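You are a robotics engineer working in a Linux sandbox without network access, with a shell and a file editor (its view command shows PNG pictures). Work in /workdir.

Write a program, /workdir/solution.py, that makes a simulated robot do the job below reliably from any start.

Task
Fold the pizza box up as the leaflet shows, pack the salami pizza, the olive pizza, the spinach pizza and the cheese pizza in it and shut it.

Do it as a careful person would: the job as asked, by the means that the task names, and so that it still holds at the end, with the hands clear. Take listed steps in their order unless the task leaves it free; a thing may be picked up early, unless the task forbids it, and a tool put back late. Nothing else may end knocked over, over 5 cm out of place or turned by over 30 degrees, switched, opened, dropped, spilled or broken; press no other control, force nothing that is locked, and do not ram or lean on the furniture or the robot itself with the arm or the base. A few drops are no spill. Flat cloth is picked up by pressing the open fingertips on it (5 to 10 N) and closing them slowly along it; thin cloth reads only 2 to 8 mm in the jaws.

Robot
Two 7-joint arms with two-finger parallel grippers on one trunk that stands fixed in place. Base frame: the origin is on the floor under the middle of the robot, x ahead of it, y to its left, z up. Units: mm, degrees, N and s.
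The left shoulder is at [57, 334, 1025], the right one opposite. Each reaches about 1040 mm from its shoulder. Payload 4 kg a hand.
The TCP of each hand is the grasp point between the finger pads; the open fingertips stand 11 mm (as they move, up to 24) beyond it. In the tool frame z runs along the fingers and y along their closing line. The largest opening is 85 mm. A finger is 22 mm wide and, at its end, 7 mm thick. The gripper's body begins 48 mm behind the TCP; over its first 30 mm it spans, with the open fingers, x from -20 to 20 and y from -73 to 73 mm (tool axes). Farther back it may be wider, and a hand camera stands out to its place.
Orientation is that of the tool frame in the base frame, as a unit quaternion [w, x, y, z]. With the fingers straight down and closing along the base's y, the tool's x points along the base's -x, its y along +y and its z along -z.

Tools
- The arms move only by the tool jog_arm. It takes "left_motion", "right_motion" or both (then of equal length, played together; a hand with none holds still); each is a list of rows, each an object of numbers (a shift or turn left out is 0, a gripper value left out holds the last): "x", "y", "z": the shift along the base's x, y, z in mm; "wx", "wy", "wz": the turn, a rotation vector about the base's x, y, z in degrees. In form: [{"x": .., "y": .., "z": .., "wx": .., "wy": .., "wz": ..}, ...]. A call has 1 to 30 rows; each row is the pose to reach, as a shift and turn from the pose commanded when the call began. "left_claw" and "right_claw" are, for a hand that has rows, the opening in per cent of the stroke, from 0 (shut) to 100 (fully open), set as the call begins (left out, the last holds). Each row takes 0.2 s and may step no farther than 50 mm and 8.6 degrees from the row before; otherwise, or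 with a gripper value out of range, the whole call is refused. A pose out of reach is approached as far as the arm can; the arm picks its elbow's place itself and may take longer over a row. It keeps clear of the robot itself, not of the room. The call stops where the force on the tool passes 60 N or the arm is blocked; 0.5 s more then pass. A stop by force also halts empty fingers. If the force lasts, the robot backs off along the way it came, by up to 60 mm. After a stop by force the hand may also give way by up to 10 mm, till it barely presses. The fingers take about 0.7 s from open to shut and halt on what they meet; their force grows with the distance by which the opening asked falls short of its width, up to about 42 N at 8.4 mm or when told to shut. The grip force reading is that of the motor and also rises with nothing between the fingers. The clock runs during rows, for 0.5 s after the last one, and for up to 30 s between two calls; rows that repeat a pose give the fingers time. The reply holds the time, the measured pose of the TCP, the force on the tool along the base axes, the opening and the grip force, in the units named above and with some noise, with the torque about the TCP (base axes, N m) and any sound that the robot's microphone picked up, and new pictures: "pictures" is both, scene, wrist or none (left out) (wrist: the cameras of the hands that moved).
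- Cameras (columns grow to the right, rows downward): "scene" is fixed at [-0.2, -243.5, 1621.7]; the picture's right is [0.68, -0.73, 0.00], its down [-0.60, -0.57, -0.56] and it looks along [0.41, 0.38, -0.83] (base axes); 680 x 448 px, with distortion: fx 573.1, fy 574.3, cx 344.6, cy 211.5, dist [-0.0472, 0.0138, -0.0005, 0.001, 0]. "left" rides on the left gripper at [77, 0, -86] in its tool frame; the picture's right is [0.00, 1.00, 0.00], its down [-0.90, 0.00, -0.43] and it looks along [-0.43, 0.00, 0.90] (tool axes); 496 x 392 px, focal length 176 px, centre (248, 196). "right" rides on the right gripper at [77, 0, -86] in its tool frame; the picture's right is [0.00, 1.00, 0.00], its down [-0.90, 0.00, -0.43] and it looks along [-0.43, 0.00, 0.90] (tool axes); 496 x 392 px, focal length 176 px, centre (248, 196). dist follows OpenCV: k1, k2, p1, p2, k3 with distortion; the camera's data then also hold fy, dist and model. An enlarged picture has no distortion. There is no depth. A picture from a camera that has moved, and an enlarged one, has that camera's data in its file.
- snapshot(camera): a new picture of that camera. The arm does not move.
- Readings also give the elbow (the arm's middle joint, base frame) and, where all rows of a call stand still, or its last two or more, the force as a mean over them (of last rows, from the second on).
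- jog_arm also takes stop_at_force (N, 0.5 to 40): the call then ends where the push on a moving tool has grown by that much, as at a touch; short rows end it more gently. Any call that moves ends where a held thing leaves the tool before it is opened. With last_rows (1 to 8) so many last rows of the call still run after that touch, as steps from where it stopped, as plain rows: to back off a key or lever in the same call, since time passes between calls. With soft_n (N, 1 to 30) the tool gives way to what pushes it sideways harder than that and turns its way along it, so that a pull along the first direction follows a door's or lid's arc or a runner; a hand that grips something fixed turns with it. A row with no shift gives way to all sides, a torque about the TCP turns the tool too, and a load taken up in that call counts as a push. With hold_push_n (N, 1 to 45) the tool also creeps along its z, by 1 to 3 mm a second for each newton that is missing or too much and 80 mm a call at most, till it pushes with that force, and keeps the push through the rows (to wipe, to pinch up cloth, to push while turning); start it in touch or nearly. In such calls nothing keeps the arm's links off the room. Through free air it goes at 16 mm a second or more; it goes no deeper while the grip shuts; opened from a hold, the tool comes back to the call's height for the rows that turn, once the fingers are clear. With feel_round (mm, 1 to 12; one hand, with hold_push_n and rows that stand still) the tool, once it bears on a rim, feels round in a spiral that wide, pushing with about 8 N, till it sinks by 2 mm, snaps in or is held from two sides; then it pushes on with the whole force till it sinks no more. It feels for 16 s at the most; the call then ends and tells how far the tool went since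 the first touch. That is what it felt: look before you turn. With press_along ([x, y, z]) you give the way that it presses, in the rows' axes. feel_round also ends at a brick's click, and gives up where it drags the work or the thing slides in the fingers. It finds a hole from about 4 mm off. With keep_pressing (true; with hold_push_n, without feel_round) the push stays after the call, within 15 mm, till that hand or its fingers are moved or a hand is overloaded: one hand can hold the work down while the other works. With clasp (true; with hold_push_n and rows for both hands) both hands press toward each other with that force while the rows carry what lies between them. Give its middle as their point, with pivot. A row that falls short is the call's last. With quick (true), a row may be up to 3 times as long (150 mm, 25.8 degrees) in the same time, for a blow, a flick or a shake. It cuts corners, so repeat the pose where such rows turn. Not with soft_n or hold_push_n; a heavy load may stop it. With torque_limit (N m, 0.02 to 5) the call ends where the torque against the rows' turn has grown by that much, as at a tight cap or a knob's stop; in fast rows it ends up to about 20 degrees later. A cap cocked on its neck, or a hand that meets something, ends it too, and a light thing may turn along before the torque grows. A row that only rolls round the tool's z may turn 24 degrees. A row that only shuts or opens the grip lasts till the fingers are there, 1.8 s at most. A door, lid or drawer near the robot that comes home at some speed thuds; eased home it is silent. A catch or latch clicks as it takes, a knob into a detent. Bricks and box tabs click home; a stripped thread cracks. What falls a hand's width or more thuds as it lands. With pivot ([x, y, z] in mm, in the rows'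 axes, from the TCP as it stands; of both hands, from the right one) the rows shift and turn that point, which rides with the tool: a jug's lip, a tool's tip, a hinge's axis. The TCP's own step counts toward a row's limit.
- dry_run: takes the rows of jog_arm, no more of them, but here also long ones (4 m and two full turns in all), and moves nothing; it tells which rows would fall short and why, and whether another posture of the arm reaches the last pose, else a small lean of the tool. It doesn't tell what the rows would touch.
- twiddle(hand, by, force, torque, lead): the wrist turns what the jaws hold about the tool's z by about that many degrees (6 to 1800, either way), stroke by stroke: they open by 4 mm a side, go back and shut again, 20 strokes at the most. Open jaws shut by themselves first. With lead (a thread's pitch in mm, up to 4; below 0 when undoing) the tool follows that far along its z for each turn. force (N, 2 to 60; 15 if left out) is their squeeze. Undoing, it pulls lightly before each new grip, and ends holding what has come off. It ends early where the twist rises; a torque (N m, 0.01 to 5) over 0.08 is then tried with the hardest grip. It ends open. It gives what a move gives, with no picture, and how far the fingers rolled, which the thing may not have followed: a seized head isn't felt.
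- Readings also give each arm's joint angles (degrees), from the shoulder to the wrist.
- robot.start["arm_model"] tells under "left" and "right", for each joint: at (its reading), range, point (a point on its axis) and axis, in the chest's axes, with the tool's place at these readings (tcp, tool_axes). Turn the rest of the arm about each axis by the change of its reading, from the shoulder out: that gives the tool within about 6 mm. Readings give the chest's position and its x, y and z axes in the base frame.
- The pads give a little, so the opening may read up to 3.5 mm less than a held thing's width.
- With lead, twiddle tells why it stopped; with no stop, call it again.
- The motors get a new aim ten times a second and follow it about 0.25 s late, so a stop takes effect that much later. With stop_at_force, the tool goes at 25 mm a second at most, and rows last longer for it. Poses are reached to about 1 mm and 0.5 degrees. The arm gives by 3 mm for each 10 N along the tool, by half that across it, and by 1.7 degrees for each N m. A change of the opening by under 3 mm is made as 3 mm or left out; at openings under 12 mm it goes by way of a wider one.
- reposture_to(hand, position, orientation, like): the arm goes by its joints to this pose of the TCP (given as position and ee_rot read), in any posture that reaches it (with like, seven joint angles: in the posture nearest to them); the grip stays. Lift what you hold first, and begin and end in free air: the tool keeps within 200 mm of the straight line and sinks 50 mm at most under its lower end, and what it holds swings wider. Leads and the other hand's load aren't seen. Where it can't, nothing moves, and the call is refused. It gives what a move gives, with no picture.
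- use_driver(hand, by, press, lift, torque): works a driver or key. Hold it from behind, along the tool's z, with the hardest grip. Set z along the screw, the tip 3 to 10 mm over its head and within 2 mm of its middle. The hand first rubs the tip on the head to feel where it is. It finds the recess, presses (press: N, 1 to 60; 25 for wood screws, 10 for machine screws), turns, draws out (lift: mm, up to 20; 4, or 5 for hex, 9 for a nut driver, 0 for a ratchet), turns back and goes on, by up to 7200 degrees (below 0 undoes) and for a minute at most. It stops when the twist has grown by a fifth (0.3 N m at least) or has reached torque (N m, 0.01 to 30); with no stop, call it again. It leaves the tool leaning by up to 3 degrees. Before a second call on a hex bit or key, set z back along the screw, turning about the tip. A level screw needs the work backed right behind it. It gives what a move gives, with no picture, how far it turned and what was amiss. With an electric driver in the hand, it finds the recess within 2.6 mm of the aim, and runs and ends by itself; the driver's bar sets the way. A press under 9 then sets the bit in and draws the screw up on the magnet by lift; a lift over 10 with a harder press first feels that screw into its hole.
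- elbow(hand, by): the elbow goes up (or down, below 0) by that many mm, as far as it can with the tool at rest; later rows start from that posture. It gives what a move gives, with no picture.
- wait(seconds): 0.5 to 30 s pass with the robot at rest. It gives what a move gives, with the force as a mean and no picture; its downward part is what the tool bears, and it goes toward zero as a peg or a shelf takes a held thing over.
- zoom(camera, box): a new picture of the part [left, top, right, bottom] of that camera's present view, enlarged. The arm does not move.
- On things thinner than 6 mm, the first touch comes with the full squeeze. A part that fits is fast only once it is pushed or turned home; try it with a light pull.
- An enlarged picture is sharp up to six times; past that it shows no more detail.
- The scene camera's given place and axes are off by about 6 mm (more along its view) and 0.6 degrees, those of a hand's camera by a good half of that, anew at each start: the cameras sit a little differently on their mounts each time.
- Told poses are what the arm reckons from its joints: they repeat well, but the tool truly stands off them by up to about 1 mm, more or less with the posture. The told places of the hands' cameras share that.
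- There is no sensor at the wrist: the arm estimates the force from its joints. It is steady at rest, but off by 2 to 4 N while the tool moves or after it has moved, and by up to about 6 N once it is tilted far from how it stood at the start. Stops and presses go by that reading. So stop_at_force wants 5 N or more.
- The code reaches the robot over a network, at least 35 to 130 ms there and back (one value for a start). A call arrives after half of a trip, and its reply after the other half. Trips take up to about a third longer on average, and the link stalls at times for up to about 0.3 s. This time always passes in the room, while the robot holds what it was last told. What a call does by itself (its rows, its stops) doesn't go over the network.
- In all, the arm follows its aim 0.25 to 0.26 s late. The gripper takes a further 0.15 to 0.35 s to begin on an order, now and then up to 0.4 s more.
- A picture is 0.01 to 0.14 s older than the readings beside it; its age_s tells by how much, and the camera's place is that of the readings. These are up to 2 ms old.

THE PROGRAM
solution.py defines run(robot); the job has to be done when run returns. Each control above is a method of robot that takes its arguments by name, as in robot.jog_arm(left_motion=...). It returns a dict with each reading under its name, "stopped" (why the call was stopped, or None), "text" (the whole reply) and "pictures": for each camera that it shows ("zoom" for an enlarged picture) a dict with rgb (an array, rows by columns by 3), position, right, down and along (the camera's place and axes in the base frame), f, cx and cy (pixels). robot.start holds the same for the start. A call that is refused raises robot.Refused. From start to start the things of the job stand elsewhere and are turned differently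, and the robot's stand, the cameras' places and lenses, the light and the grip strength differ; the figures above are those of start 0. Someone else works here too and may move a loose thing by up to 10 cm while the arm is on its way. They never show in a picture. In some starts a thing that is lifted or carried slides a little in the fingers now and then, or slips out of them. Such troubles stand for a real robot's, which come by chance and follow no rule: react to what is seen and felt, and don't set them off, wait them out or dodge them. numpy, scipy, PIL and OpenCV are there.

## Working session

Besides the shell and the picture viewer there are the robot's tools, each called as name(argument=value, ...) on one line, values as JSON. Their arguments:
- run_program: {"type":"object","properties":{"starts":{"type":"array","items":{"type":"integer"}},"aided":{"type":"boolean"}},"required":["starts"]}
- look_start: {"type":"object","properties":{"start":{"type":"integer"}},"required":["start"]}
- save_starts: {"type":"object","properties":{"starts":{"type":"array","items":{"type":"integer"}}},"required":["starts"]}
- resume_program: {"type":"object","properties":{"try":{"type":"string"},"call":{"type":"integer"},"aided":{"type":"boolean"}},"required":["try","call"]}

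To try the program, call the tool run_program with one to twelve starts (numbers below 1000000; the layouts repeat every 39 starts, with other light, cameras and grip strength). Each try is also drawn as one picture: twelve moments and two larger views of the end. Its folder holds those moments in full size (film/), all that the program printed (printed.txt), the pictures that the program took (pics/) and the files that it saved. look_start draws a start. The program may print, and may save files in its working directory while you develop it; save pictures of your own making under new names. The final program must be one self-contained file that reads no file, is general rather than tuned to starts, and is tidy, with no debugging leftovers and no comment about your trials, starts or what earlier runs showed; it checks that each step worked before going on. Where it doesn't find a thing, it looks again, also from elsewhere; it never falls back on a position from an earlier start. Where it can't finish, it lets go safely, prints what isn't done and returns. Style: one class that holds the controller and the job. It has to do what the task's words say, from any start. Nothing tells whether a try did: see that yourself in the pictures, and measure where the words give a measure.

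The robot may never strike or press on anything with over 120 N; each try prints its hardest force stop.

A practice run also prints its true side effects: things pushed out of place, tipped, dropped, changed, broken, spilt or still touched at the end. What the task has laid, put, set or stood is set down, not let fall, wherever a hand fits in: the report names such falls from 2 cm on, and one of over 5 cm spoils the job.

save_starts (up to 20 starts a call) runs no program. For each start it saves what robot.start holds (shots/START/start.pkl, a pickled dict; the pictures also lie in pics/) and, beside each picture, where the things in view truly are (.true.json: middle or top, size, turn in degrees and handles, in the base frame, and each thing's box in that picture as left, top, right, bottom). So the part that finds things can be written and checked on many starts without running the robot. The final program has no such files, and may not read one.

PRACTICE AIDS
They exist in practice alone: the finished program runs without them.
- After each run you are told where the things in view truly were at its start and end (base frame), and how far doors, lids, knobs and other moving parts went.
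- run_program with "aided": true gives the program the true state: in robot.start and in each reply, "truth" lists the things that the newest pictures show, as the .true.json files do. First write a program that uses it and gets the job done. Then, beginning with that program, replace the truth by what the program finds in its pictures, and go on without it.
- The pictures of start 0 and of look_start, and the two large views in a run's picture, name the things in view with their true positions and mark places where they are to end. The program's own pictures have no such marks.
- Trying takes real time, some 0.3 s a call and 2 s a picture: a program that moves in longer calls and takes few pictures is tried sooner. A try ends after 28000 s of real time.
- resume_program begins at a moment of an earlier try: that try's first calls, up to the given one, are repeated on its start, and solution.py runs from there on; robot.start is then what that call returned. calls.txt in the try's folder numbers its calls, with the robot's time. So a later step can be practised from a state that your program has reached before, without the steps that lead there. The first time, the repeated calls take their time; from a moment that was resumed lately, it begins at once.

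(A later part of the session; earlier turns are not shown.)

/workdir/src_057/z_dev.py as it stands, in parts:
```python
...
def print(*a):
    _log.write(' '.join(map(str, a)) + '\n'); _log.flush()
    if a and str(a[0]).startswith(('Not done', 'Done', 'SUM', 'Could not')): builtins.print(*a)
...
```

View /workdir/runs/058_start2009/film.png

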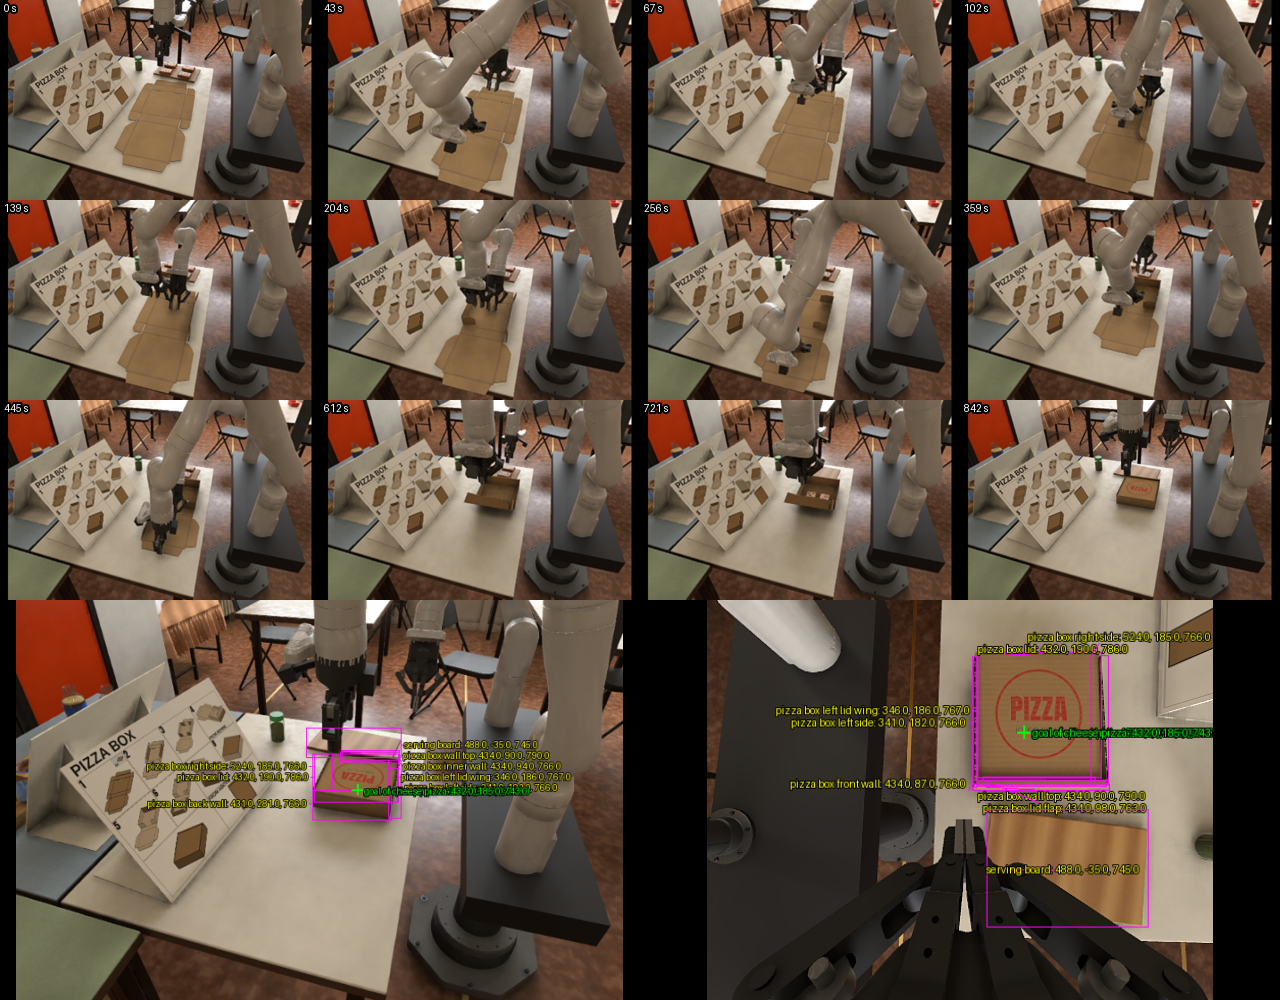

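```bash
cd /workdir && for d in runs/058_start*; do echo "$d: $(ls $d | tr '\n' ' ') | $(cat $d/printed.txt | tr '\n' ' ')"; done; head -5 runs/058_start2009/calls.txt | cut -c1-250; ls runs/058_start2009/film; ls runs/058_start2009/pics | wc -l; for d in runs/058_start*; do echo $d $(grep -ci "left the tool\|thud\|slip" $d/calls.txt); done; sed -n 140,620p solution.py
```

```text
runs/058_start2000: calls.txt film film.png pics printed.txt solution.py  | Done: the box is folded, packed and shut. 
runs/058_start2001: calls.txt film film.png pics printed.txt solution.py  | Done: the box is folded, packed and shut. 
runs/058_start2002: calls.txt film film.png pics printed.txt solution.py  | Done: the box is folded, packed and shut. 
runs/058_start2003: calls.txt film film.png pics printed.txt solution.py  | Done: the box is folded, packed and shut. 
runs/058_start2004: calls.txt film film.png pics printed.txt solution.py  | Done: the box is folded, packed and shut. 
runs/058_start2005: calls.txt film film.png pics printed.txt solution.py  | Done: the box is folded, packed and shut. 
runs/058_start2006: calls.txt film film.png pics printed.txt solution.py  | Done: the box is folded, packed and shut. 
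runs/058_start2007: calls.txt film film.png pics printed.txt solution.py  | Done: the box is folded, packed and shut. 
runs/058_start2008: calls.txt film film.png pics printed.txt solution.py  | Done: the box is folded, packed and shut. 
runs/058_start2009: calls.txt film film.png pics printed.txt solution.py  | Done: the box is folded, packed and shut. 
runs/058_start2010: calls.txt film film.png pics printed.txt solution.py  | Done: the box is folded, packed and shut. 
runs/058_start2011: calls.txt film film.png pics printed.txt solution.py  | Done: the box is folded, packed and shut. 
1 2.2 s jog_arm
2 4.0 s jog_arm
3 5.7 s reposture_to
4 7.1 s reposture_to
5 8.2 s wait
00_0s.png
01_43s.png
02_67s.png
03_102s.png
04_139s.png
05_204s.png
06_256s.png
07_359s.png
08_445s.png
09_612s.png
10_721s.png
11_842s.png
222
runs/058_start2000 0
runs/058_start2001 0
runs/058_start2002 0
runs/058_start2003 0
runs/058_start2004 0
runs/058_start2005 0
runs/058_start2006 0
runs/058_start2007 0
runs/058_start2008 0
runs/058_start2009 0
runs/058_start2010 0
runs/058_start2011 0
            for middle in np.linspace(stance[:3] - turn.apply([0, 0, WRIST]), self.reply[hand + "_elbow"], 7):
                yield middle, 62

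    def turn(self):
        """The matrix that turns box directions into base directions."""
        return Rotation.from_euler("z", self.estimate[YAW], degrees=True).as_matrix()

    def at(self, u, v, w, yaw, lean=(0, 0)):
        """The stance for a place, a yaw and a lean in the box frame."""
        turn = self.turn()
        return np.r_[self.estimate[:3] + turn @ (u, v, w), yaw + self.estimate[YAW], turn[:2, :2] @ lean]

    def in_box(self, point):
        return (point[:3] - self.estimate[:3]) @ self.turn()

    def by_corner(self, stance, opening, offset=0.0, toward=(1, 0)):
        """The stance that puts a finger's lowest corner, offset along the closing line, on that place."""
        turn = self.orientation(stance)
        side = np.sign(turn.apply([0, 1, 0]) @ self.turn() @ (*toward, 0))
        lowest = -11 * np.clip(20 * turn.apply([1, 0, 0])[2], -1, 1)
        return stance - np.r_[turn.apply([lowest, side * offset, -self.shortening(opening)]), 0, 0, 0]

    def reaches(self, hand, stance):
        """Whether the wrist is neither too near to the shoulder in that stance, nor too far from it."""
        shoulder = np.add(self.reply["chest position"], (57, -334 * WORK_LEAN[hand], 0))
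        return 258 < np.linalg.norm(stance[:3] - self.orientation(stance).apply([0, 0, WRIST]) - shoulder) < 720

    def least_lean(self, hand, lean, *places):
        """The least lean, from a given one on, with which a hand reaches places in the box frame."""
        while lean < 32 and not all(self.reaches(hand, self.at(*place, 0, (0, lean * WORK_LEAN[hand])))
                                    for place in places):
            lean += 2
        return lean

    def rows(self, start, way, step):
        """Splits a way (stations by hands by stance) into rows that the arms accept."""
        found = []
        for end in way:
            change = end - start
            far = max(np.linalg.norm(change[:, :3], axis=1).max(),
                      *(np.linalg.norm(self.tcp(b) - self.tcp(a)) for a, b in zip(start, end)))
            count = int(max(far / step, np.linalg.norm(change[:, 3:], axis=1).max() / 7.5) - 1e-6) + 1
            found += list(np.linspace(start, end, count + 1)[1:])
            start = end
        return np.array(found)

    def move_both(self, ways, openings=None, step=40, **options):
        """Takes the hands through their stances together. Tells whether a touch ended it."""
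        hands = list(ways)
        count = max(map(len, ways.values()))
        way = np.array([[ways[hand][min(i, len(ways[hand]) - 1)] for hand in hands] for i in range(count)], float)
        claws = {hand + "_claw": min(opening / 0.85, 100) for hand, opening in (openings or {}).items()}
        while len(way):
            start = np.array([self.aim[hand] for hand in hands])
            way = self.rows(start, way, step)
            sent = way[:min(30, np.sum(np.cumprod(np.abs(way - start)[:, :, 3].max(1) < 160)))]
            motions = {}
            for i, hand in enumerate(hands):
                origin, back = self.tcp(start[i]), self.orientation(start[i]).inv()
                motions[hand + "_motion"] = [
                    dict(zip(("x", "y", "z", "wx", "wy", "wz"),
                             np.r_[self.tcp(row) - origin,
                                   (self.orientation(row) * back).as_rotvec(degrees=True)].tolist()))
                    for row in sent[:, i]]
            self.reply = self.robot.jog_arm(**motions, **claws, **options)
            self.listen()
            stop = self.reply["stopped"]
            short = "out of reach" in self.reply["text"]
            row = re.search(r"stopped in row (\d+)", self.reply["text"])
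            done = min(int(row.group(1)), len(sent)) if stop and row else len(sent)
            for i, hand in enumerate(hands):
                self.aim[hand] = sent[done - 1, i]
                if stop or short or "hold_push_n" in options:
                    self.aim[hand] = self.stance(hand)
            if short:
                raise RuntimeError("a stance was out of reach")
            if stop and "as much as was asked" in stop:
                return True
            if stop and "left the tool" not in stop:
                raise RuntimeError("a move was stopped: " + stop)
            way = way[done:] if not stop or done < len(way) else way[-1:]
        return False

    def move(self, hand, *way, opening=None, **options):
        """Takes one hand through its stances. Tells whether a touch ended it."""
        return self.move_both({hand: way}, None if opening is None else {hand: opening}, **options)

    def shift(self, hand, *offsets, **options):
        """Moves a hand by offsets in the box frame, all from where it is now."""
        turn = self.turn()
        return self.move(hand, *[self.aim[hand] + np.r_[turn @ offset, 0, 0, 0] for offset in offsets], **options)

    def press(self, hand, force, way=(0, 0, -1), rows=6, **options):
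        """Lets a hand creep along a box direction till it pushes with that force."""
        self.move(hand, *[self.aim[hand]] * rows, hold_push_n=force,
                  press_along=(self.turn() @ way).tolist(), **options)

    def wait(self, seconds):
        self.reply = self.robot.wait(seconds=seconds)
        self.listen()

    def listen(self):
        """Counts the clicks that the last reply reports."""
        self.clicks += sum(line.count("click") for line in self.reply["text"].splitlines() if "heard" in line)

    def take_postures(self):
        """Brings both arms into the posture with the elbow up and outward, which has the turns to spare."""
        for hand, (stance, _) in POSTURES.items():
            x, y, _, *angles = self.aim[hand]
            with contextlib.suppress(RuntimeError):
                self.move(hand, (min(x, 420), y, 1060, *angles), (*stance[:2], 1060, *stance[3:]), opening=85)
        for hand, (stance, joints) in POSTURES.items():
            with contextlib.suppress(self.robot.Refused):
                self.reply = self.robot.reposture_to(
                    hand=hand, position=self.tcp(np.array(stance, float)).tolist(), like=joints,
                    orientation=np.roll(self.orientation(stance).as_quat(), 1).tolist())
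                self.aim[hand] = np.array(stance, float)
        self.settle(*HANDS)

    def settle(self, *hands):
        """Waits till the hands rest in free air, and aims on from where they are."""
        self.wait(0.5)
        for hand in hands:
            self.aim[hand] = self.stance(hand)

    def look(self, *hands):
        """Views from hands that stand in free air."""
        self.settle(*hands)
        return [self.make_view(hand, self.robot.snapshot(camera=hand)["pictures"][hand]) for hand in hands]

    # ---------------------------------------------------------------- seeing the box

    def make_view(self, hand, picture):
        """A picture with its camera and with each pixel judged as card, table or neither."""
        rgb = picture["rgb"].astype(np.float32) + 1
        rows, columns = np.indices(rgb.shape[:2])
        axes = np.array([picture[key] for key in ("right", "down", "along")], float)
        centre = np.array([picture["cx"], picture["cy"]]) - 0.5
        rays = np.dstack([columns - centre[0], rows - centre[1], np.full(rows.shape, picture["f"])]) @ axes
        rays = (rays / np.linalg.norm(rays, axis=2, keepdims=True)).astype(np.float32)
        free = np.ones(rows.shape, bool)
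        for middle, radius in self.arm_spheres():
            way = (middle - picture["position"]).astype(np.float32)
            if way @ way > radius ** 2:
                free &= rays @ way < np.sqrt(way @ way - radius ** 2)
        smooth = cv2.GaussianBlur(rgb, (0, 0), 0.8)
        blue = smooth[..., 2]
        pale = blue >= np.percentile(blue[free], 88)
        white = np.median(smooth[pale & free], axis=0)
        shade = smooth / white
        tint = 1 - shade[..., 2] / shade[..., 0]
        card = free & (tint > 0.24) & (tint < 0.7) & (shade[..., 0] > 0.25)
        table = free & (tint < 0.2) & (tint > -0.15) & (shade[..., 0] > 0.4)
        red, green, blue = np.moveaxis(rgb / white, 2, 0)
        return {"hand": hand, "position": np.array(picture["position"], float), "axes": axes,
                "f": picture["f"], "centre": centre, "colour": rgb / white, "free": free,
                "kind": card.astype(np.float32) - table, "brown": red - blue,
                "yellow": np.sqrt(np.clip(green - blue, 0.02, None)) * np.clip(2.5 * green / red - 0.6, 0.2, 1.3)}

    @staticmethod
    def project(view, points, estimate):
        """Pixels and depths of points in the base frame."""
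        mount = estimate[MOUNT[view["hand"]]]
        seen = (points - view["position"]) @ view["axes"].T - mount[:3]
        seen = seen + np.cross(np.radians(mount[3:]), seen)
        depth = seen[..., 2]
        return seen[..., :2] / np.maximum(depth, 1)[..., None] * view["f"] + view["centre"], depth

    @staticmethod
    def sample(image, pixels):
        """The image at a two-dimensional array of pixels; zero outside of it."""
        return cv2.remap(image, pixels.astype(np.float32), None, cv2.INTER_LINEAR)

    @staticmethod
    def placements(estimate):
        """For each panel the matrix that takes its place in the flat blank to the base frame."""
        cos, sin = np.cos(np.radians(estimate)), np.sin(np.radians(estimate))
        placed = {None: np.array([[cos[YAW], -sin[YAW], 0, estimate[X]], [sin[YAW], cos[YAW], 0, estimate[Y]],
                                  [0, 0, 1, estimate[Z]], [0, 0, 0, 1]])}
        for name, (parent, crease, (du, dv), _) in PANELS.items():
            spin = np.array([[0, 0, -du], [0, 0, -dv], [du, dv, 0]])
            fold = np.eye(4)
            fold[:3, :3] += sin[FOLD[name]] * spin + (1 - cos[FOLD[name]]) * spin @ spin
            fold[:3, 3] = (np.eye(3) - fold[:3, :3]) @ (*crease, CARD / 2)
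            placed[name] = placed[parent] @ fold
        return np.array([placed[name] for name in PANELS])[:, :3]

    @staticmethod
    def trace_rims():
        """Points along both faces' edges of all panels: panel numbers, places and directions."""
        found = []
        for number, (*_, outline) in enumerate(PANELS.values()):
            for start, end in zip(np.array(outline, float), np.roll(outline, -1, axis=0)):
                length = np.linalg.norm(end - start)
                for share in np.linspace(0, 1, int(length / 4) + 2)[:-1]:
                    for w in (0, CARD):
                        found.append([number, *(start + share * (end - start)), w, 1,
                                      *(end - start) / length, 0, 0, share > 0])
        found = np.array(found)
        return {"panel": found[:, 0].astype(int), "place": found[:, 1:5], "along": found[:, 5:9],
                "straight": found[:, 9] > 0}

    def rim_points(self, estimate, chosen=slice(None), step=0.0):
        """The chosen rim points in the base frame, moved by step along their edges."""
        places = self.rims["place"][chosen] + step * self.rims["along"][chosen]
        return np.einsum("nij,nj->ni", self.placements(estimate)[self.rims["panel"][chosen]], places)

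    def draw(self, view, estimate, scale=1):
        """The silhouette that the box would have in a view."""
        pixels, depth = self.project(view, self.rim_points(estimate), estimate)
        mask = np.zeros(np.multiply(view["kind"].shape, scale), np.uint8)
        fine = np.round(((pixels + 0.5) * scale - 0.5) * 16).astype(np.int32)
        for number in range(len(PANELS)):
            corners = fine[(self.rims["panel"] == number) & (depth > 25)]
            if len(corners) > 2:
                cv2.fillConvexPoly(mask, cv2.convexHull(corners), 1, shift=4)
        return mask

    def contour(self, view, estimate):
        """The rim points on that silhouette: their numbers, pixels and outward normals."""
        pixels, depth = self.project(view, self.rim_points(estimate), estimate)
        along = self.project(view, self.rim_points(estimate, step=0.5), estimate)[0] - pixels
        normals = along[:, ::-1] * MIRROR / (np.linalg.norm(along, axis=1, keepdims=True) + 1e-9)
        ahead = pixels[:, None] + normals[:, None] * np.array([-5, -3, -0.6, 0.6, 3, 5])[:, None]
        covered = self.sample(self.draw(view, estimate, 4), (ahead + 0.5) * 4 - 0.5) > 0
        forward = covered[:, 1:3].all(1) & ~covered[:, 3:].any(1)
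        backward = covered[:, 3:5].all(1) & ~covered[:, :3].any(1)
        inside = ((pixels > 6) & (pixels < np.array(view["kind"].shape[::-1]) - 7)).all(1)
        chosen = np.flatnonzero((forward | backward) & inside & (depth > 40) & self.rims["straight"])
        if len(chosen):
            chosen = chosen[self.sample(view["free"].astype(np.uint8), ahead[chosen]).all(1)]
        return chosen, pixels[chosen], normals[chosen] * np.where(forward[chosen], 1, -1)[:, None]

    def find_edges(self, view, estimate, reach):
        """Where card turns into table within reach pixels of the silhouette."""
        chosen, pixels, normals = self.contour(view, estimate)
        if len(chosen) == 0:
            return chosen, pixels, normals, 0
        offsets = np.arange(-reach - 2.5, reach + 2.6, 0.5)
        line = pixels[:, None] + normals[:, None] * offsets[:, None]
        sideways = (normals[:, ::-1] * MIRROR)[:, None]
        brown = sum(self.sample(view["brown"], line + k * sideways) for k in (-1, 0, 1))
        kind = self.sample(view["kind"], line)
        drop = brown[:, 3:-7] - brown[:, 7:-3]
        clean = (kind[:, :-10] > 0.5) & (kind[:, 10:] < -0.5)
        best = np.argmax(np.where(clean, drop, 0), axis=1)
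        rows = np.arange(len(best))
        found = clean[rows, best] & (best > 0) & (best < drop.shape[1] - 1)
        before, peak, after = (drop[rows, np.clip(best + k, 0, drop.shape[1] - 1)] for k in (-1, 0, 1))
        found &= (peak >= before) & (peak >= after) & (peak > 0.1)
        shift = offsets[best + 5] + 0.25 * (after - before) / np.maximum(2 * peak - before - after, 1e-6)
        edges = pixels + normals * shift[:, None]
        return chosen[found], edges[found], normals[found], len(chosen)

    def fit(self, views, estimate, spread, reaches=(9, 5, 3, 3)):
        """Fits the entries that have a spread to the edges in the views.

        Gives the new estimate, its standard errors and the share of the silhouette that was met.
        """
        free = np.flatnonzero(spread)
        prior, estimate = estimate, estimate.copy()
        for reach in reaches:
            edges = [self.find_edges(view, estimate, reach) for view in views]

            def misses(trial):
                return np.concatenate([
                    ((self.project(view, self.rim_points(trial, chosen), trial)[0] - pixels) * normals).sum(1)
                    for view, (chosen, pixels, normals, _) in zip(views, edges)])

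            miss = misses(estimate)
            slopes = np.array([(misses(estimate + 0.01 * unit) - miss) * 100
                               for unit in np.eye(len(estimate))[free]]).T
            change = np.zeros(len(free))
            for scale in np.geomspace(reach, max(reach / 6, 0.5), 5):
                weighted = slopes.T / (1 + ((miss + slopes @ change) / scale) ** 2) ** 2
                information = weighted @ slopes + np.diag(spread[free] ** -2)
                change = -np.linalg.solve(information, weighted @ miss + (estimate - prior)[free] / spread[free] ** 2)
            estimate[free] += change
        errors = np.zeros(len(estimate))
        errors[free] = np.sqrt(np.diag(np.linalg.inv(information)))
        met = np.sum(np.abs(misses(estimate)) < 1.2)
        return estimate, errors, met / max(sum(edge[3] for edge in edges), 60)

    def search(self, views, estimate, span, turn):
        """The likeliest poses of the box within span and turn of the estimate, from its colour."""
        steps = np.arange(-span, span + 1, 10.0)
        shifts = np.stack(np.meshgrid(steps, steps, [0.0]), -1).reshape(-1, 3)
        middle = estimate[:3]
        poses, scores = [], []
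        for yaw in np.arange(-turn, turn + 1, 3.0):
            turned = estimate.copy()
            turned[YAW] += yaw
            score = 0
            for view in views:
                points, signs = self.probes(view, turned)
                pixels = self.project(view, shifts[:, None] + points, estimate)[0]
                score = score + self.sample(view["kind"], pixels) @ signs
            poses.append(np.r_[middle + shifts[np.argmax(score)], turned[YAW:]])
            scores.append(score.max())
        return [poses[i] for i in np.argsort(scores)[::-1][:3]]

    def probes(self, view, estimate):
        """Points that should show card (sign 1) or table (sign -1) along the box's outline."""
        points = self.rim_points(estimate)[::6]
        along = self.rim_points(estimate, step=1.0)[::6] - points
        across = np.cross(along, points - view["position"])
        flat = np.abs(across[:, 2]) < 0.9 * np.linalg.norm(across, axis=1)
        across[:, 2] *= ~flat
        across /= np.linalg.norm(across, axis=1, keepdims=True) + 1e-9
        near = points[:, None] + across[:, None] * np.array([-16, -7, 7, 16])[:, None]
        wide = dict(view, f=view["f"] / 4)
        covered = self.sample(self.draw(wide, estimate, 2), (self.project(wide, near, estimate)[0] + 0.5) * 2 - 0.5) > 0
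        outer = (covered[:, :2].all(1) & ~covered[:, 2:].any(1)) | (covered[:, 2:].all(1) & ~covered[:, :2].any(1))
        return near[outer].reshape(-1, 3), np.where(covered[outer], 1.0, -1.0).ravel()

    # ---------------------------------------------------------------- finding and placing the blank

    def spread(self, pose=(20, 20, 0, 6), mounts=False):
        """How far each entry of the estimate is expected to be off; zero holds it fixed."""
        spread = np.zeros(len(self.estimate))
        spread[:4] = pose
        for hand in HANDS if mounts else ():
            spread[MOUNT[hand]] = 4, 4, 4, 0.4, 0.4, 0.4
        return spread

    def find_blank(self):
        """Looks for the blank from above, from one place after another."""
        for offset in ((0, 0, 0), (70, -120, 80), (20, 120, 80)):
            self.move_both({hand: [np.add(stance, (*offset, 0, 0, 0))] for hand, (stance, _) in POSTURES.items()},
                           {hand: 85 for hand in HANDS})
            views = self.look(*HANDS)
            for level in (740, 700, 780):
                self.estimate[:4] = 440, 180, level, 0
                guesses = self.search(views, self.estimate, 220, 42)
                estimate, _, share = max((self.fit(views, guess, self.spread((30, 30, 30, 10), mounts=True))
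                                          for guess in guesses), key=lambda result: result[2])
                if share > 0.5:
                    self.estimate = estimate
                    return views
        raise RuntimeError("the blank was not found")

    def calibrate(self, views, table=None):
        """Fits both cameras' mounting errors and the blank's pose to views from several sides."""
        prior = self.estimate.copy()
        prior[MOUNT["left"].start:] = 0
        if table is not None:
            prior[Z] = table
        spread = self.spread((30, 30, 30 if table is None else 0.1, 10), mounts=True)
        self.estimate = self.fit(views, prior, spread, (14, 9, 5, 3, 3))[0]
        still = self.spread((1e-3, 1e-3, 0, 1e-3))
        return all(self.fit([view], self.estimate, still, (3,))[2] > 0.45 for view in views)

    def survey(self):
        """Finds the blank, calibrates the cameras on it and feels the table's height."""
        for _ in range(4):
            above = self.find_blank()
            self.move_both({"left": [self.at(-60, 230, 190, 160)], "right": [self.at(-30, -120, 150, 0)]})
            views = above + self.look(*HANDS)
            self.hover()
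            views += self.look(*HANDS)
            if not self.calibrate(views):
                continue
            table = self.touch_down()
            if self.calibrate(views, table):
                return above
            self.lift_off()
        raise RuntimeError("the blank did not keep still for the cameras")

    def resting(self, hand, spot, w=CARD, lean=30):
        """The stance in which a hand bears on the card at a spot, leaning in from its own side."""
        return self.by_corner(self.at(*spot, w, WORK_YAW[hand], (0, lean * WORK_LEAN[hand])), 20)

    def hover(self):
        """Takes both hands over the spots by which they slide the box."""
        self.move_both({hand: [self.resting(hand, spot, 130)] for hand, spot in DRAG_SPOTS.items()},
                       {hand: 20 for hand in HANDS})

    def touch_down(self):
        """Sets both hands on the card, ready to slide it. Gives the table's height as felt."""
        self.move_both({hand: [self.resting(hand, spot, 60)] for hand, spot in DRAG_SPOTS.items()})
        for hand, spot in DRAG_SPOTS.items():
            if not self.move(hand, self.resting(hand, spot, -15), step=5, stop_at_force=8):
                raise RuntimeError("no card was felt under the %s hand" % hand)
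        self.move_both({hand: [self.aim[hand]] * 4 for hand in HANDS}, hold_push_n=22, press_along=[0, 0, -1])
        return self.estimate[Z] + 0.3 + np.mean([self.stance(hand)[2] - self.resting(hand, spot)[2]
                                                 for hand, spot in DRAG_SPOTS.items()])

    def lift_off(self):
        self.move_both({hand: [self.aim[hand] + (0, 0, rise, 0, 0, 0) for rise in (25, 25, 130)] for hand in HANDS})

    def free_table(self, views, xs, ys):
        """For a grid on the table: in how many views a cell is seen, and in how many it is bare."""
        grid = np.stack(np.meshgrid(xs, ys, [self.estimate[Z]], indexing="ij"), -1)[:, :, 0]
        seen = bare = 0
        for view in views:
            pixels = self.project(view, grid, self.estimate)[0]
            box = cv2.dilate(self.draw(view, self.estimate), np.ones((7, 7), np.uint8)) > 0
            clear = self.sample((view["free"] & ~box).astype(np.float32), pixels) > 0.99
            seen, bare = seen + clear, bare + (clear & (self.sample(view["kind"], pixels) < -0.5))
        return seen, bare

    def choose_place(self, views):
        """Where the blank is to be folded: square to the table's near edge and clear of the board."""
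        x, y = self.estimate[:2]
        xs = np.arange(x - 340, x - 60, 2.0)
        seen, bare = self.free_table(views, xs, np.arange(y - 450, y + 450, 4.0))
        table, floor = (seen > 0) & (bare == seen), bare < seen
        votes = [np.minimum(table[i:i + 6].mean(0), floor[i - 6:i].mean(0)).sum() for i in range(6, len(xs) - 6)]
        if max(votes) < 30:
            raise RuntimeError("the table's edge was not found")
        x = xs[6 + np.argmax(votes)] + 158
        ys = np.arange(y - 400, y - 120, 2.0)
        seen, bare = self.free_table(views, np.arange(x - 110, x + 110, 3.0), ys)
        taken = ((seen > 0) & (bare == 0)).sum(0) > 5
        self.board = x, ys[taken].max() if taken.any() else y - 285
        self.place = x, self.board[Y] + 285

    def misplaced(self, distance, angle):
        return np.hypot(*(self.estimate[:2] - self.place)) > distance or abs(self.estimate[YAW]) > angle

    def place_box(self, touching=False):
        """Slides the box till it lies at its place, square to the robot."""
        for attempt in range(5):
            if attempt or not touching:
                self.hover()
                self.locate("left")
                self.touch_down()
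            self.slide(*self.place)
            self.locate("left")
            if not self.misplaced(9 + 2 * attempt, 2 + attempt / 2):
                return
        raise RuntimeError("the box would not slide into place")

    def slide(self, x, y):
        """Drags the box with both hands. They aim past the goal, since arms and pads give."""
        start = self.estimate[:4].copy()
        change = np.array([x, y, start[Z], 0]) - start
        change[:2] *= 1.04 + 6 / max(np.hypot(*change[:2]), 6)
        change[YAW] *= 1.25 + 3 / max(abs(change[YAW]), 1)
        held = {hand: (self.in_box(self.aim[hand]), self.aim[hand][3] - start[YAW],
                       self.aim[hand][4:] @ self.turn()[:2, :2]) for hand in HANDS}
        ways = {hand: [] for hand in HANDS}
        for share in np.linspace(0, 1, 9)[1:]:
            self.estimate[:4] = start + change * share
            if change[Y] > 0:
                self.estimate[Y] = start[Y] + change[Y] * min(2 * share, 1)
            for hand, (place, yaw, lean) in held.items():
                ways[hand].append(self.at(*place, yaw, lean))
        self.move_both({hand: way + way[-1:] for hand, way in ways.items()}, step=10)
        self.estimate[[X, Y, YAW]] = x, y, 0
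        self.lift_off()

    # ---------------------------------------------------------------- following the box

    def angle(self, name):
        return self.estimate[FOLD[name]]

    def shaped(self, angles):
        """The estimate with some panels at other angles."""
        estimate = self.estimate.copy()
        estimate[[FOLD[name] for name in angles]] = list(angles.values())
        return estimate

    def expect(self, angles):
        """Notes the angles at which panels should now stand."""
        self.estimate = self.shaped(angles)

    def likeliest_angle(self, views, estimate, name):
        """The angle of a panel at which the box's silhouette covers the most card and the least table."""
        trial, expected = estimate.copy(), estimate[FOLD[name]]
        angles, scores = np.r_[expected, np.arange(0, 121, 4)], []
        for angle in angles:
            trial[FOLD[name]] = angle
            scores.append(sum(np.sum(view["kind"] * self.draw(view, trial)) for view in views))
        return angles[np.argmax(scores - 2 * np.abs(angles - expected))]

    def track(self, views, estimate, worked):
        """Fits the box near an estimate. Gives the fit and its worth: zero if it is not well fixed."""
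        spread = self.spread()
        for name in PANELS:
            spread[FOLD[name]] = 12 if name in worked else 4 if estimate[FOLD[name]] > 5 else 0
```

```bash
cd /workdir && ls runs/058_start2001/pics | grep png | tail -32 | tr '\n' ' '; echo; sed -n 1085,1369p solution.py
```

```text
407_right.png 413_right.png 423_right.png 427_right.png 430_right.png 433_right.png 436_right.png 442_right.png 446_right.png 449_right.png 452_right.png 458_right.png 462_right.png 465_right.png 469_right.png 472_right.png 477_right.png 480_right.png 482_right.png 485_right.png 491_right.png 495_right.png 499_right.png 502_right.png 505_right.png 510_right.png 513_right.png 515_right.png 518_right.png 524_right.png 528_right.png 546_right.png 
        With look it gives up where a look from close by does not show things as they were.
        """
        slopes = np.abs(self.axes(pose[YAW]) @ pose[4:])
        rooms = [self.finger_room(pose, endwise, pose) for endwise in (0, 1)]
        endwise = int(slopes[1] > slopes[0] if slopes.max() > ASLANT else rooms[0] < min(rooms[1], 6))
        yaw = (pose[YAW] - 90 * endwise + 135) % 180 - 135
        lean, width = self.lean_over(pose, yaw), PIZZA[1 - endwise]
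        top = pose[Z] - self.estimate[Z]
        self.move("right", self.over(pose, max(CARRY, top + 40), yaw, lean),
                  opening=width + np.clip(rooms[endwise], 6, 14))
        for close in (False, True):
            if close and not self.descend(self.over(pose, top + 10, yaw, lean)):
                return False
            if look:
                view = self.look("right")[0]
                self.note([other for _, other in self.find_pizzas([view], pose, 110)])
                pose = self.confirm(view, pose)
                if pose is None or self.finger_room(pose, endwise, pose) < min(rooms[endwise], 6) - 3:
                    return False
        yaw += (pose[YAW] - 90 * endwise - yaw + 90) % 180 - 90
        middle = pose[:3] + self.orientation(pose).apply([0, 0, CHEESE_HEIGHT - THICKNESS / 2])
        w, floor = middle[Z] - self.estimate[Z], CARD if self.inside(pose) else BOARD
        tips = max(w - 3.5, floor + 1.5 + THICKNESS * (w > floor + 14))
        grasp = self.over(middle, tips - self.shortening(width), yaw, lean)
        if not self.descend(grasp + (0, 0, top + 10 - tips, 0, 0, 0), grasp):
            return False
        self.move("right", *[grasp] * 4, opening=width - SQUEEZE)
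        self.load = {"pose": pose, "grasp": grasp, "width": width, "lean": lean,
                     "ready": not endwise and slopes.max() < ASLANT,
                     "hang": grasp[Z] - middle[Z] + (THICKNESS + PIZZA @ np.sin(np.radians(slopes))) / 2}
        return True

    def release(self):
        """Opens the right hand just enough, and takes it up."""
        width, self.load = self.load["width"], None
        self.move("right", *[self.aim["right"]] * 3, opening=width + 7)
        self.shift("right", (0, 0, 25), (0, 0, CARRY))

    def carrying(self, place, yaw):
        """The stance in which the held pizza clears the walls over a place."""
        return self.over(place, CARRY + self.load["hang"], yaw, self.lean_over(place, yaw, self.load["lean"]))

    def lift(self, yaw):
        """Lifts the held pizza and turns the hand over the place where it lay."""
        grasp = self.load["grasp"]
        self.move("right", grasp + (0, 0, 10, 0, 0, 0), self.carrying(grasp, grasp[YAW]), self.carrying(grasp, yaw))

    def lower(self, floor):
        """Lowers the held pizza gently onto a level. Tells whether nothing was in its way."""
        low = self.aim["right"].copy()
        low[Z] = floor + self.load["hang"]
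        return self.descend(low, low, slack=14)

    def set_aside(self):
        """Lays the held pizza flat at a place where the fingers fit beside it."""
        pose, grasp = self.load["pose"], self.load["grasp"]
        places = [spot for spot in self.spots if self.apart(spot, pose) > 60]
        if not (places and pose[4:].any()):
            places += [pose + (*shift, 0, 0, 0, 0) for shift in self.grid(16, 4.0).reshape(-1, 2)]
        place = max(places, key=lambda place: min(self.finger_room(place, 0, pose), 12)
                    + min(self.finger_room(place, 1, pose), 6) - min(self.apart(place, pose) / 10, 3))
        yaw = (grasp[YAW] + place[YAW] - pose[YAW] + 135) % 180 - 135
        self.lift(yaw)
        self.move("right", self.carrying(place, yaw), self.carrying(place, yaw))
        if self.in_hand() is not None:
            self.lower(place[Z] - CHEESE_HEIGHT)

    def grips(self):
        """Whether the right fingers press on something. The grip is so light that it takes several readings."""
        forces = []
        for _ in range(3):
            self.wait(0.5)
            forces.append(self.reply["right_grip_force"])
        return np.mean(forces) > 0.3

    def in_hand(self):
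        """Where the held pizza's middle is from the fingertips, or None if the hand has lost it."""
        pose, grasp, view = self.load["pose"], self.load["grasp"], self.look("right")[0]
        aim = self.aim["right"]
        turn = self.orientation(aim) * self.orientation(grasp).inv()
        expected = np.r_[aim[:3] + turn.apply(pose[:3] - grasp[:3]), pose[YAW] + aim[YAW] - grasp[YAW], 0, 0]
        seen = self.confirm(view, expected)
        if seen is None and self.grips():
            seen = next((pose for _, pose in self.find_pizzas([view], expected, 20)), expected)
        return None if seen is None else seen[:2] - aim[:2]

    def set_in_box(self):
        """Carries the held pizza squarely over the front wall and sets it down. Tells whether it got there."""

        def above(v):
            return self.carrying(self.at(SLOTS[self.packed][0], v, 0, 0), self.estimate[YAW] - 90)

        v = SLOTS[self.packed][1]
        self.lift(self.estimate[YAW] - 90)
        if self.in_hand() is None:
            return False
        self.move("right", above(self.in_box(self.aim["right"])[1]), above(v))
        for again in range(3):
            if again or v > 0 or self.confirm(self.look("right")[0], self.slot(self.packed - 2)) is None:
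                self.move("right", above(abs(v)))
                self.locate("right")
                self.move("right", above(v))
            offset = self.in_hand()
            if offset is None:
                return False
            high = self.aim["right"] - (*offset, 0, 0, 0, 0)
            self.move("right", high, high - (0, 0, CARRY - CARD - 24, 0, 0, 0), step=20)
            if self.in_hand() is None:
                return False
            if self.lower(self.estimate[Z] + CARD):
                return True
            self.move("right", high, step=20)
        raise RuntimeError("the pizza found no room in the box")

    def in_slot(self):
        """Looks whether a pizza lies at the next place in the box."""
        self.move("right", self.at(0, 0, 150, -90, (0, self.least_lean("right", 0, (0, 0, 150)))), opening=0)
        view, slot = self.locate("right"), self.slot(self.packed)
        return self.confirm(view, slot) is not None or bool(self.find_pizzas([view], slot, 12))

    def pack(self, name):
        """Brings a pizza into the box. One that slipped from the hand is taken up again and set down."""
        missed = None
        for _ in range(8):
            pose = self.seek(name)
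            if not self.pick(pose, look=missed is None or self.apart(pose, missed) > 4):
                missed = pose
                continue
            missed = None
            set_down = self.set_in_box() if self.load["ready"] else self.set_aside()
            self.release()
            if set_down and self.in_slot():
                self.packed += 1
                return
        raise RuntimeError("the %s pizza could not be packed" % name)

    # ---------------------------------------------------------------- shutting the box

    def shut_lid(self):
        """Step 8 of the leaflet. Tells whether the lid went all the way down.

        The open left hand swings the lid over with one finger and keeps the back wall upright with the other.
        The right hand first backs the box, then tucks the flap in and presses the lid home.
        """

        def front(v, w):
            return self.at(0, *((v, w) - 11 * self.direction(35)), -90, (0, 35))

        def back(place, finger, lean):
            tips = place + finger * 42.5 * self.direction(-lean)
            return self.at(0, *(tips - 13 * self.direction(90 - lean)), 180, (0, -lean))

        def pushing(wall, crease, along, lean):
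            return back(self.on_lid(wall, crease, along, -4), 1, lean)

        def ajar(angle):
            return back((95.5, np.interp(angle, [30, 70], [44, 38])), -1, angle + 4.5)

        def tuck(*stations):
            self.move_both({"left": [ajar(angle) for angle, _, _ in stations],
                            "right": [front(v, w) for _, v, w in stations]})

        self.move_both({"left": [self.at(0, 380, 270, 180, (0, -30))],
                        "right": [self.at(0, -110, 130, -90, (0, 35))]}, {"left": 85, "right": 0})
        self.locate("right", shapes=LID_SHAPES)
        self.move_both({"left": [self.at(0, 380, 270, 180, (0, -30)), pushing(30, 0, 172, 30)],
                        "right": [front(-125, 90), front(-110, 30)]})
        self.move("right", front(-99.5, 28), step=10)
        self.move("left", pushing(40, 0, 170, 33), pushing(55, 0, 165, 45), pushing(66, 3, 140, 62),
                  back((150, 36), -1, 74.5), ajar(70), ajar(70), step=15)
        self.move("left", *map(ajar, (63, 56, 50, 44, 38, 33, 28, 24, 21, 18, 18)))
        self.move("right", front(-125, 40), front(-125, 97), step=20)
        self.move("right", *[front(v, w) for v, w in ((-104, 94), (-96, 87), (-90, 83), (-81, 80), (-81, 80))], step=6)
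        tuck((16.5, -80.5, 75), (15, -80.5, 70), (13, -80.5, 65.5), (11, -81.5, 64.5), (9, -83, 64.5))
        tucked = self.stance("left")[2] < self.aim["left"][2] + 7
        if tucked:
            tuck((7, -85, 64.5), (6, -88, 64.5), (6, -100, 66))
        self.move("right", front(-135, 66), front(-135, 120), step=20)
        if tucked:
            self.move("right", front(-50, 120), front(-50, 92), step=20)
            self.press("right", 12, rows=28)
        level = self.in_box(self.stance("right"))[2] - 11 * np.sin(np.radians(35))
        self.shift("left", (0, 5, 10), (0, 30, 100), (0, 180, 230))
        self.shift("right", (0, 0, 10), (0, 0, 100), step=10)
        return level < 54

    def lid_is_down(self):
        """Looks across the box from its near side: a lid that stood open would hide the table beyond its rim."""
        self.move("right", self.at(-110, -150, 170, -90, (0, 30)))
        view = self.locate("right", shapes=LID_SHAPES)
        rim, strip = self.at(0, 0, 50, 0), self.grid(1, 0.1)
        return all(self.rectify(view, view["free"] & (view["kind"] <= 0), rim, middle + strip * size).mean() > 0.6
                   for middle, size in (((99.5, -60), (2.5, 20)), ((0, 112), (60, 5))))

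    def shut(self):
        for _ in range(3):
            pressed = self.shut_lid()
            self.wait(5)
            if self.lid_is_down() and pressed:
                return
        raise RuntimeError("the lid would not stay shut")

    # ---------------------------------------------------------------- the whole job

    def place_blank(self):
        self.take_postures()
        self.choose_place(self.survey())
        self.place_box(touching=True)

    def place_tray(self):
        """Slides the tray toward the board, so that there is table under all of the lid."""
        self.place = max(self.board[X] - 18, 340), min(max(self.board[Y] + 132, 90), self.board[Y] + 225)
        self.let_go()
        self.place_box()

    def tuck_near_back_ear(self):
        """The hand must not lean over the ear's crease, so it is left to the one that reaches it upright."""
        if self.reaches("right", self.at(-110, 135, 16, 0, (0, 5))):
            self.tuck_ear("near back ear", "right", 5, (0, 225))
        else:
            lean = self.least_lean("left", 10, (-140, 108, 16), (-89, 78, 16))
            self.tuck_ear("near back ear", "left", lean, (-8, -25))

    def steps(self):
        """The steps of the leaflet in their order. The flap is left springy, as it has to keep the lid shut."""
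        side = {"to": 142, "least": 81, "rest": 86, "force": 14, "dwell": 12}
        wing = {"to": 148, "least": 89, "rest": 95, "force": 13}
        return [
            ("lay the blank square", self.place_blank),
            ("fold the near side", partial(self.fold, "near side", "right", -35, 15, (8, 25), **side)),
            ("fold the far side", partial(self.fold, "far side", "left", 35, 15, (-8, -25), **side)),
            ("tuck the far back ear", partial(self.tuck_ear, "far back ear", "left", 10, (-8, -25))),
            ("tuck the near back ear", self.tuck_near_back_ear),
            ("tuck the near front ear", partial(self.tuck_ear, "near front ear", "right", 15, (0, 225))),
            ("tuck the far front ear", partial(self.tuck_ear, "far front ear", "right", 22, (0, 225))),
            ("fold and latch the front wall", self.fold_front),
            ("slide the tray to the board", self.place_tray),
            ("fold the far wing", partial(self.fold, "far wing", "left", 265, 15, (0, 190), dwell=6, **wing)),
            ("fold the flap", partial(self.fold, "flap", "left", 0, 0, (0, 190), to=115, least=48, rest=59)),
            ("fold the near wing", partial(self.fold, "near wing", "right", 215, 25, (0, 280), dwell=1.5, **wing)),
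            ("raise the lid", self.raise_lid),
            *[("pack the %s pizza" % name, partial(self.pack, name)) for name in PIZZAS],
            ("shut the lid", self.shut)]

    def draw_back(self):
        """Sets down what is held, lets go and takes both hands up, clear of everything."""
        self.holder = None
        self.settle(*HANDS)
        if self.load:
            with contextlib.suppress(RuntimeError, self.robot.Refused):
                down = self.aim["right"].copy()
                down[2] = self.estimate[Z] + 3
                self.move("right", down, step=5, stop_at_force=6)
            self.load = None
        for hand in HANDS:
            with contextlib.suppress(RuntimeError, self.robot.Refused):
                rise = max(self.estimate[Z] + 150 - self.aim[hand][2], 0)
                self.shift(hand, *[(0, 0, 0)] * 3, (0, 0, rise), opening=self.reply[hand + "_opening"] + 14)
        self.settle(*HANDS)

    def attempt(self, name, step):
        """Does a step, and begins it anew from free air if it goes wrong. Tells whether it worked."""
        for again in range(3):
            try:
                if again:
                    self.take_postures()
                step()
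                return True
            except (RuntimeError, ValueError, self.robot.Refused) as trouble:
                print("Could not %s: %s." % (name, trouble))
                self.draw_back()
        return False

    def run(self):
        steps = self.steps()
        while steps and self.attempt(*steps[0]):
            steps.pop(0)
        if steps:
            print("Not done: %s." % ", ".join(name for name, _ in steps))
        else:
            print("Done: the box is folded, packed and shut.")


def run(robot):
    PizzaBoxJob(robot).run()
```

```bash
cd /workdir && cat > tmp/mont58.py <<'E'
import glob,sys
from PIL import Image, ImageDraw
runs=sorted(glob.glob('runs/%s_start*'%sys.argv[1]))
W,H=248,196
out=Image.new('RGB',(W*6,H*((len(runs)+2)//3)))
for i,r in enumerate(runs):
    p=sorted(glob.glob(r+'/pics/*right.png'))
    for k,f in enumerate((p[-3],p[-1])):
        im=Image.open(f).convert('RGB')
        if k==0: im=im.crop((124,60,372,256))
        else: im=im.crop((124,20,434,265))
        im=im.resize((W,H))
        ImageDraw.Draw(im).text((3,3),r[-4:]+' '+f.split('/')[-1][:3],fill=(0,255,255))
        out.paste(im,(W*((i%3)*2+k),H*(i//3)))
    print(r,len(p),len(glob.glob(r+'/pics/*left.png')))
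out.save('tmp/mont58.png')
E
python3 tmp/mont58.py 058
```

```text
runs/058_start2000 66 39
runs/058_start2001 65 39
runs/058_start2002 64 43
runs/058_start2003 64 43
runs/058_start2004 64 45
runs/058_start2005 64 41
runs/058_start2006 66 39
runs/058_start2007 66 39
runs/058_start2008 64 41
runs/058_start2009 67 43
runs/058_start2010 64 43
runs/058_start2011 65 41
```

View /workdir/tmp/mont58.png

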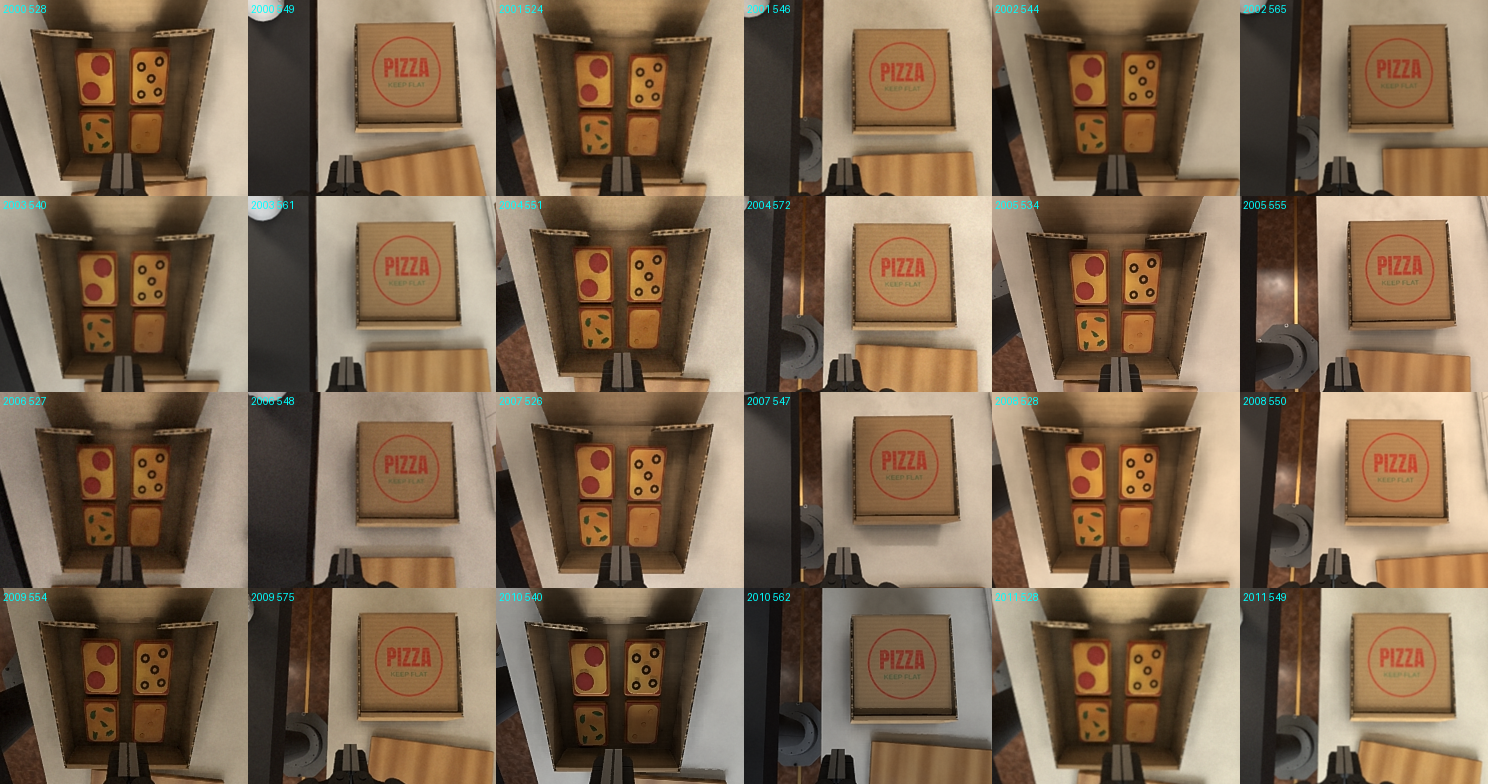

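```bash
cd /workdir && cat > tmp/packcount.py <<'E'
import glob,sys,os
for r in sorted(glob.glob('runs/%s_start*'%sys.argv[1])):
    p=sorted(os.path.basename(f) for f in glob.glob(r+'/pics/*.png'))
    last=max(i for i,f in enumerate(p) if 'left' in f)
    tail=[int(f[:3]) for f in p[last+1:]]
    print(r[-4:],len(tail),' '.join(str(b-a) for a,b in zip(tail,tail[1:])))
E
python3 tmp/packcount.py 058
```

```text
2000 39 3 4 4 3 9 4 3 3 6 4 3 4 3 6 4 3 3 6 5 3 3 3 5 3 2 4 6 4 3 3 3 6 3 2 3 7 3 18
2001 38 3 4 3 6 4 3 6 10 4 3 3 3 6 4 3 3 6 4 3 4 3 5 3 2 3 6 4 4 3 3 5 3 2 3 6 4 18
2002 38 3 4 3 6 4 3 3 7 4 3 3 3 5 5 3 3 7 4 3 3 3 6 3 2 3 6 4 3 4 3 6 3 2 3 6 3 18
2003 38 3 4 3 5 4 3 3 6 5 3 3 3 5 4 3 4 6 4 3 3 3 6 3 2 3 6 4 3 3 3 7 3 2 3 6 3 18
2004 38 3 4 3 6 4 3 3 6 5 3 3 3 5 4 3 4 6 4 3 3 3 6 3 2 3 6 4 3 3 3 7 3 2 3 6 3 18
2005 38 3 3 3 7 4 3 3 6 4 3 4 3 5 4 3 3 9 5 3 3 3 5 3 2 3 7 4 3 3 3 5 3 2 4 10 3 18
2006 38 3 4 3 5 4 3 3 7 4 3 3 3 5 5 3 3 6 4 3 3 3 6 3 2 3 6 4 3 4 3 5 3 2 3 6 3 18
2007 38 3 4 3 5 4 3 3 7 4 3 3 3 7 4 3 3 6 4 3 4 3 5 3 2 3 6 5 3 3 3 5 3 2 3 7 3 18
2008 38 3 4 3 5 4 3 3 7 4 3 3 3 5 5 3 3 6 4 3 3 3 6 3 2 3 6 4 3 4 3 5 3 2 3 6 3 19
2009 40 3 4 3 4 3 9 4 3 3 6 4 3 3 4 5 4 3 3 6 4 3 4 3 5 3 2 3 6 4 3 4 3 5 3 2 3 6 3 18
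2010 38 3 3 3 5 5 3 3 6 4 3 3 4 5 4 3 3 6 4 3 4 3 6 3 2 3 6 4 4 3 3 5 3 2 3 6 4 18
2011 38 3 4 3 6 4 3 3 7 4 3 3 3 5 5 3 3 6 4 3 3 3 6 3 2 3 6 4 3 3 4 5 3 2 3 6 3 18
```

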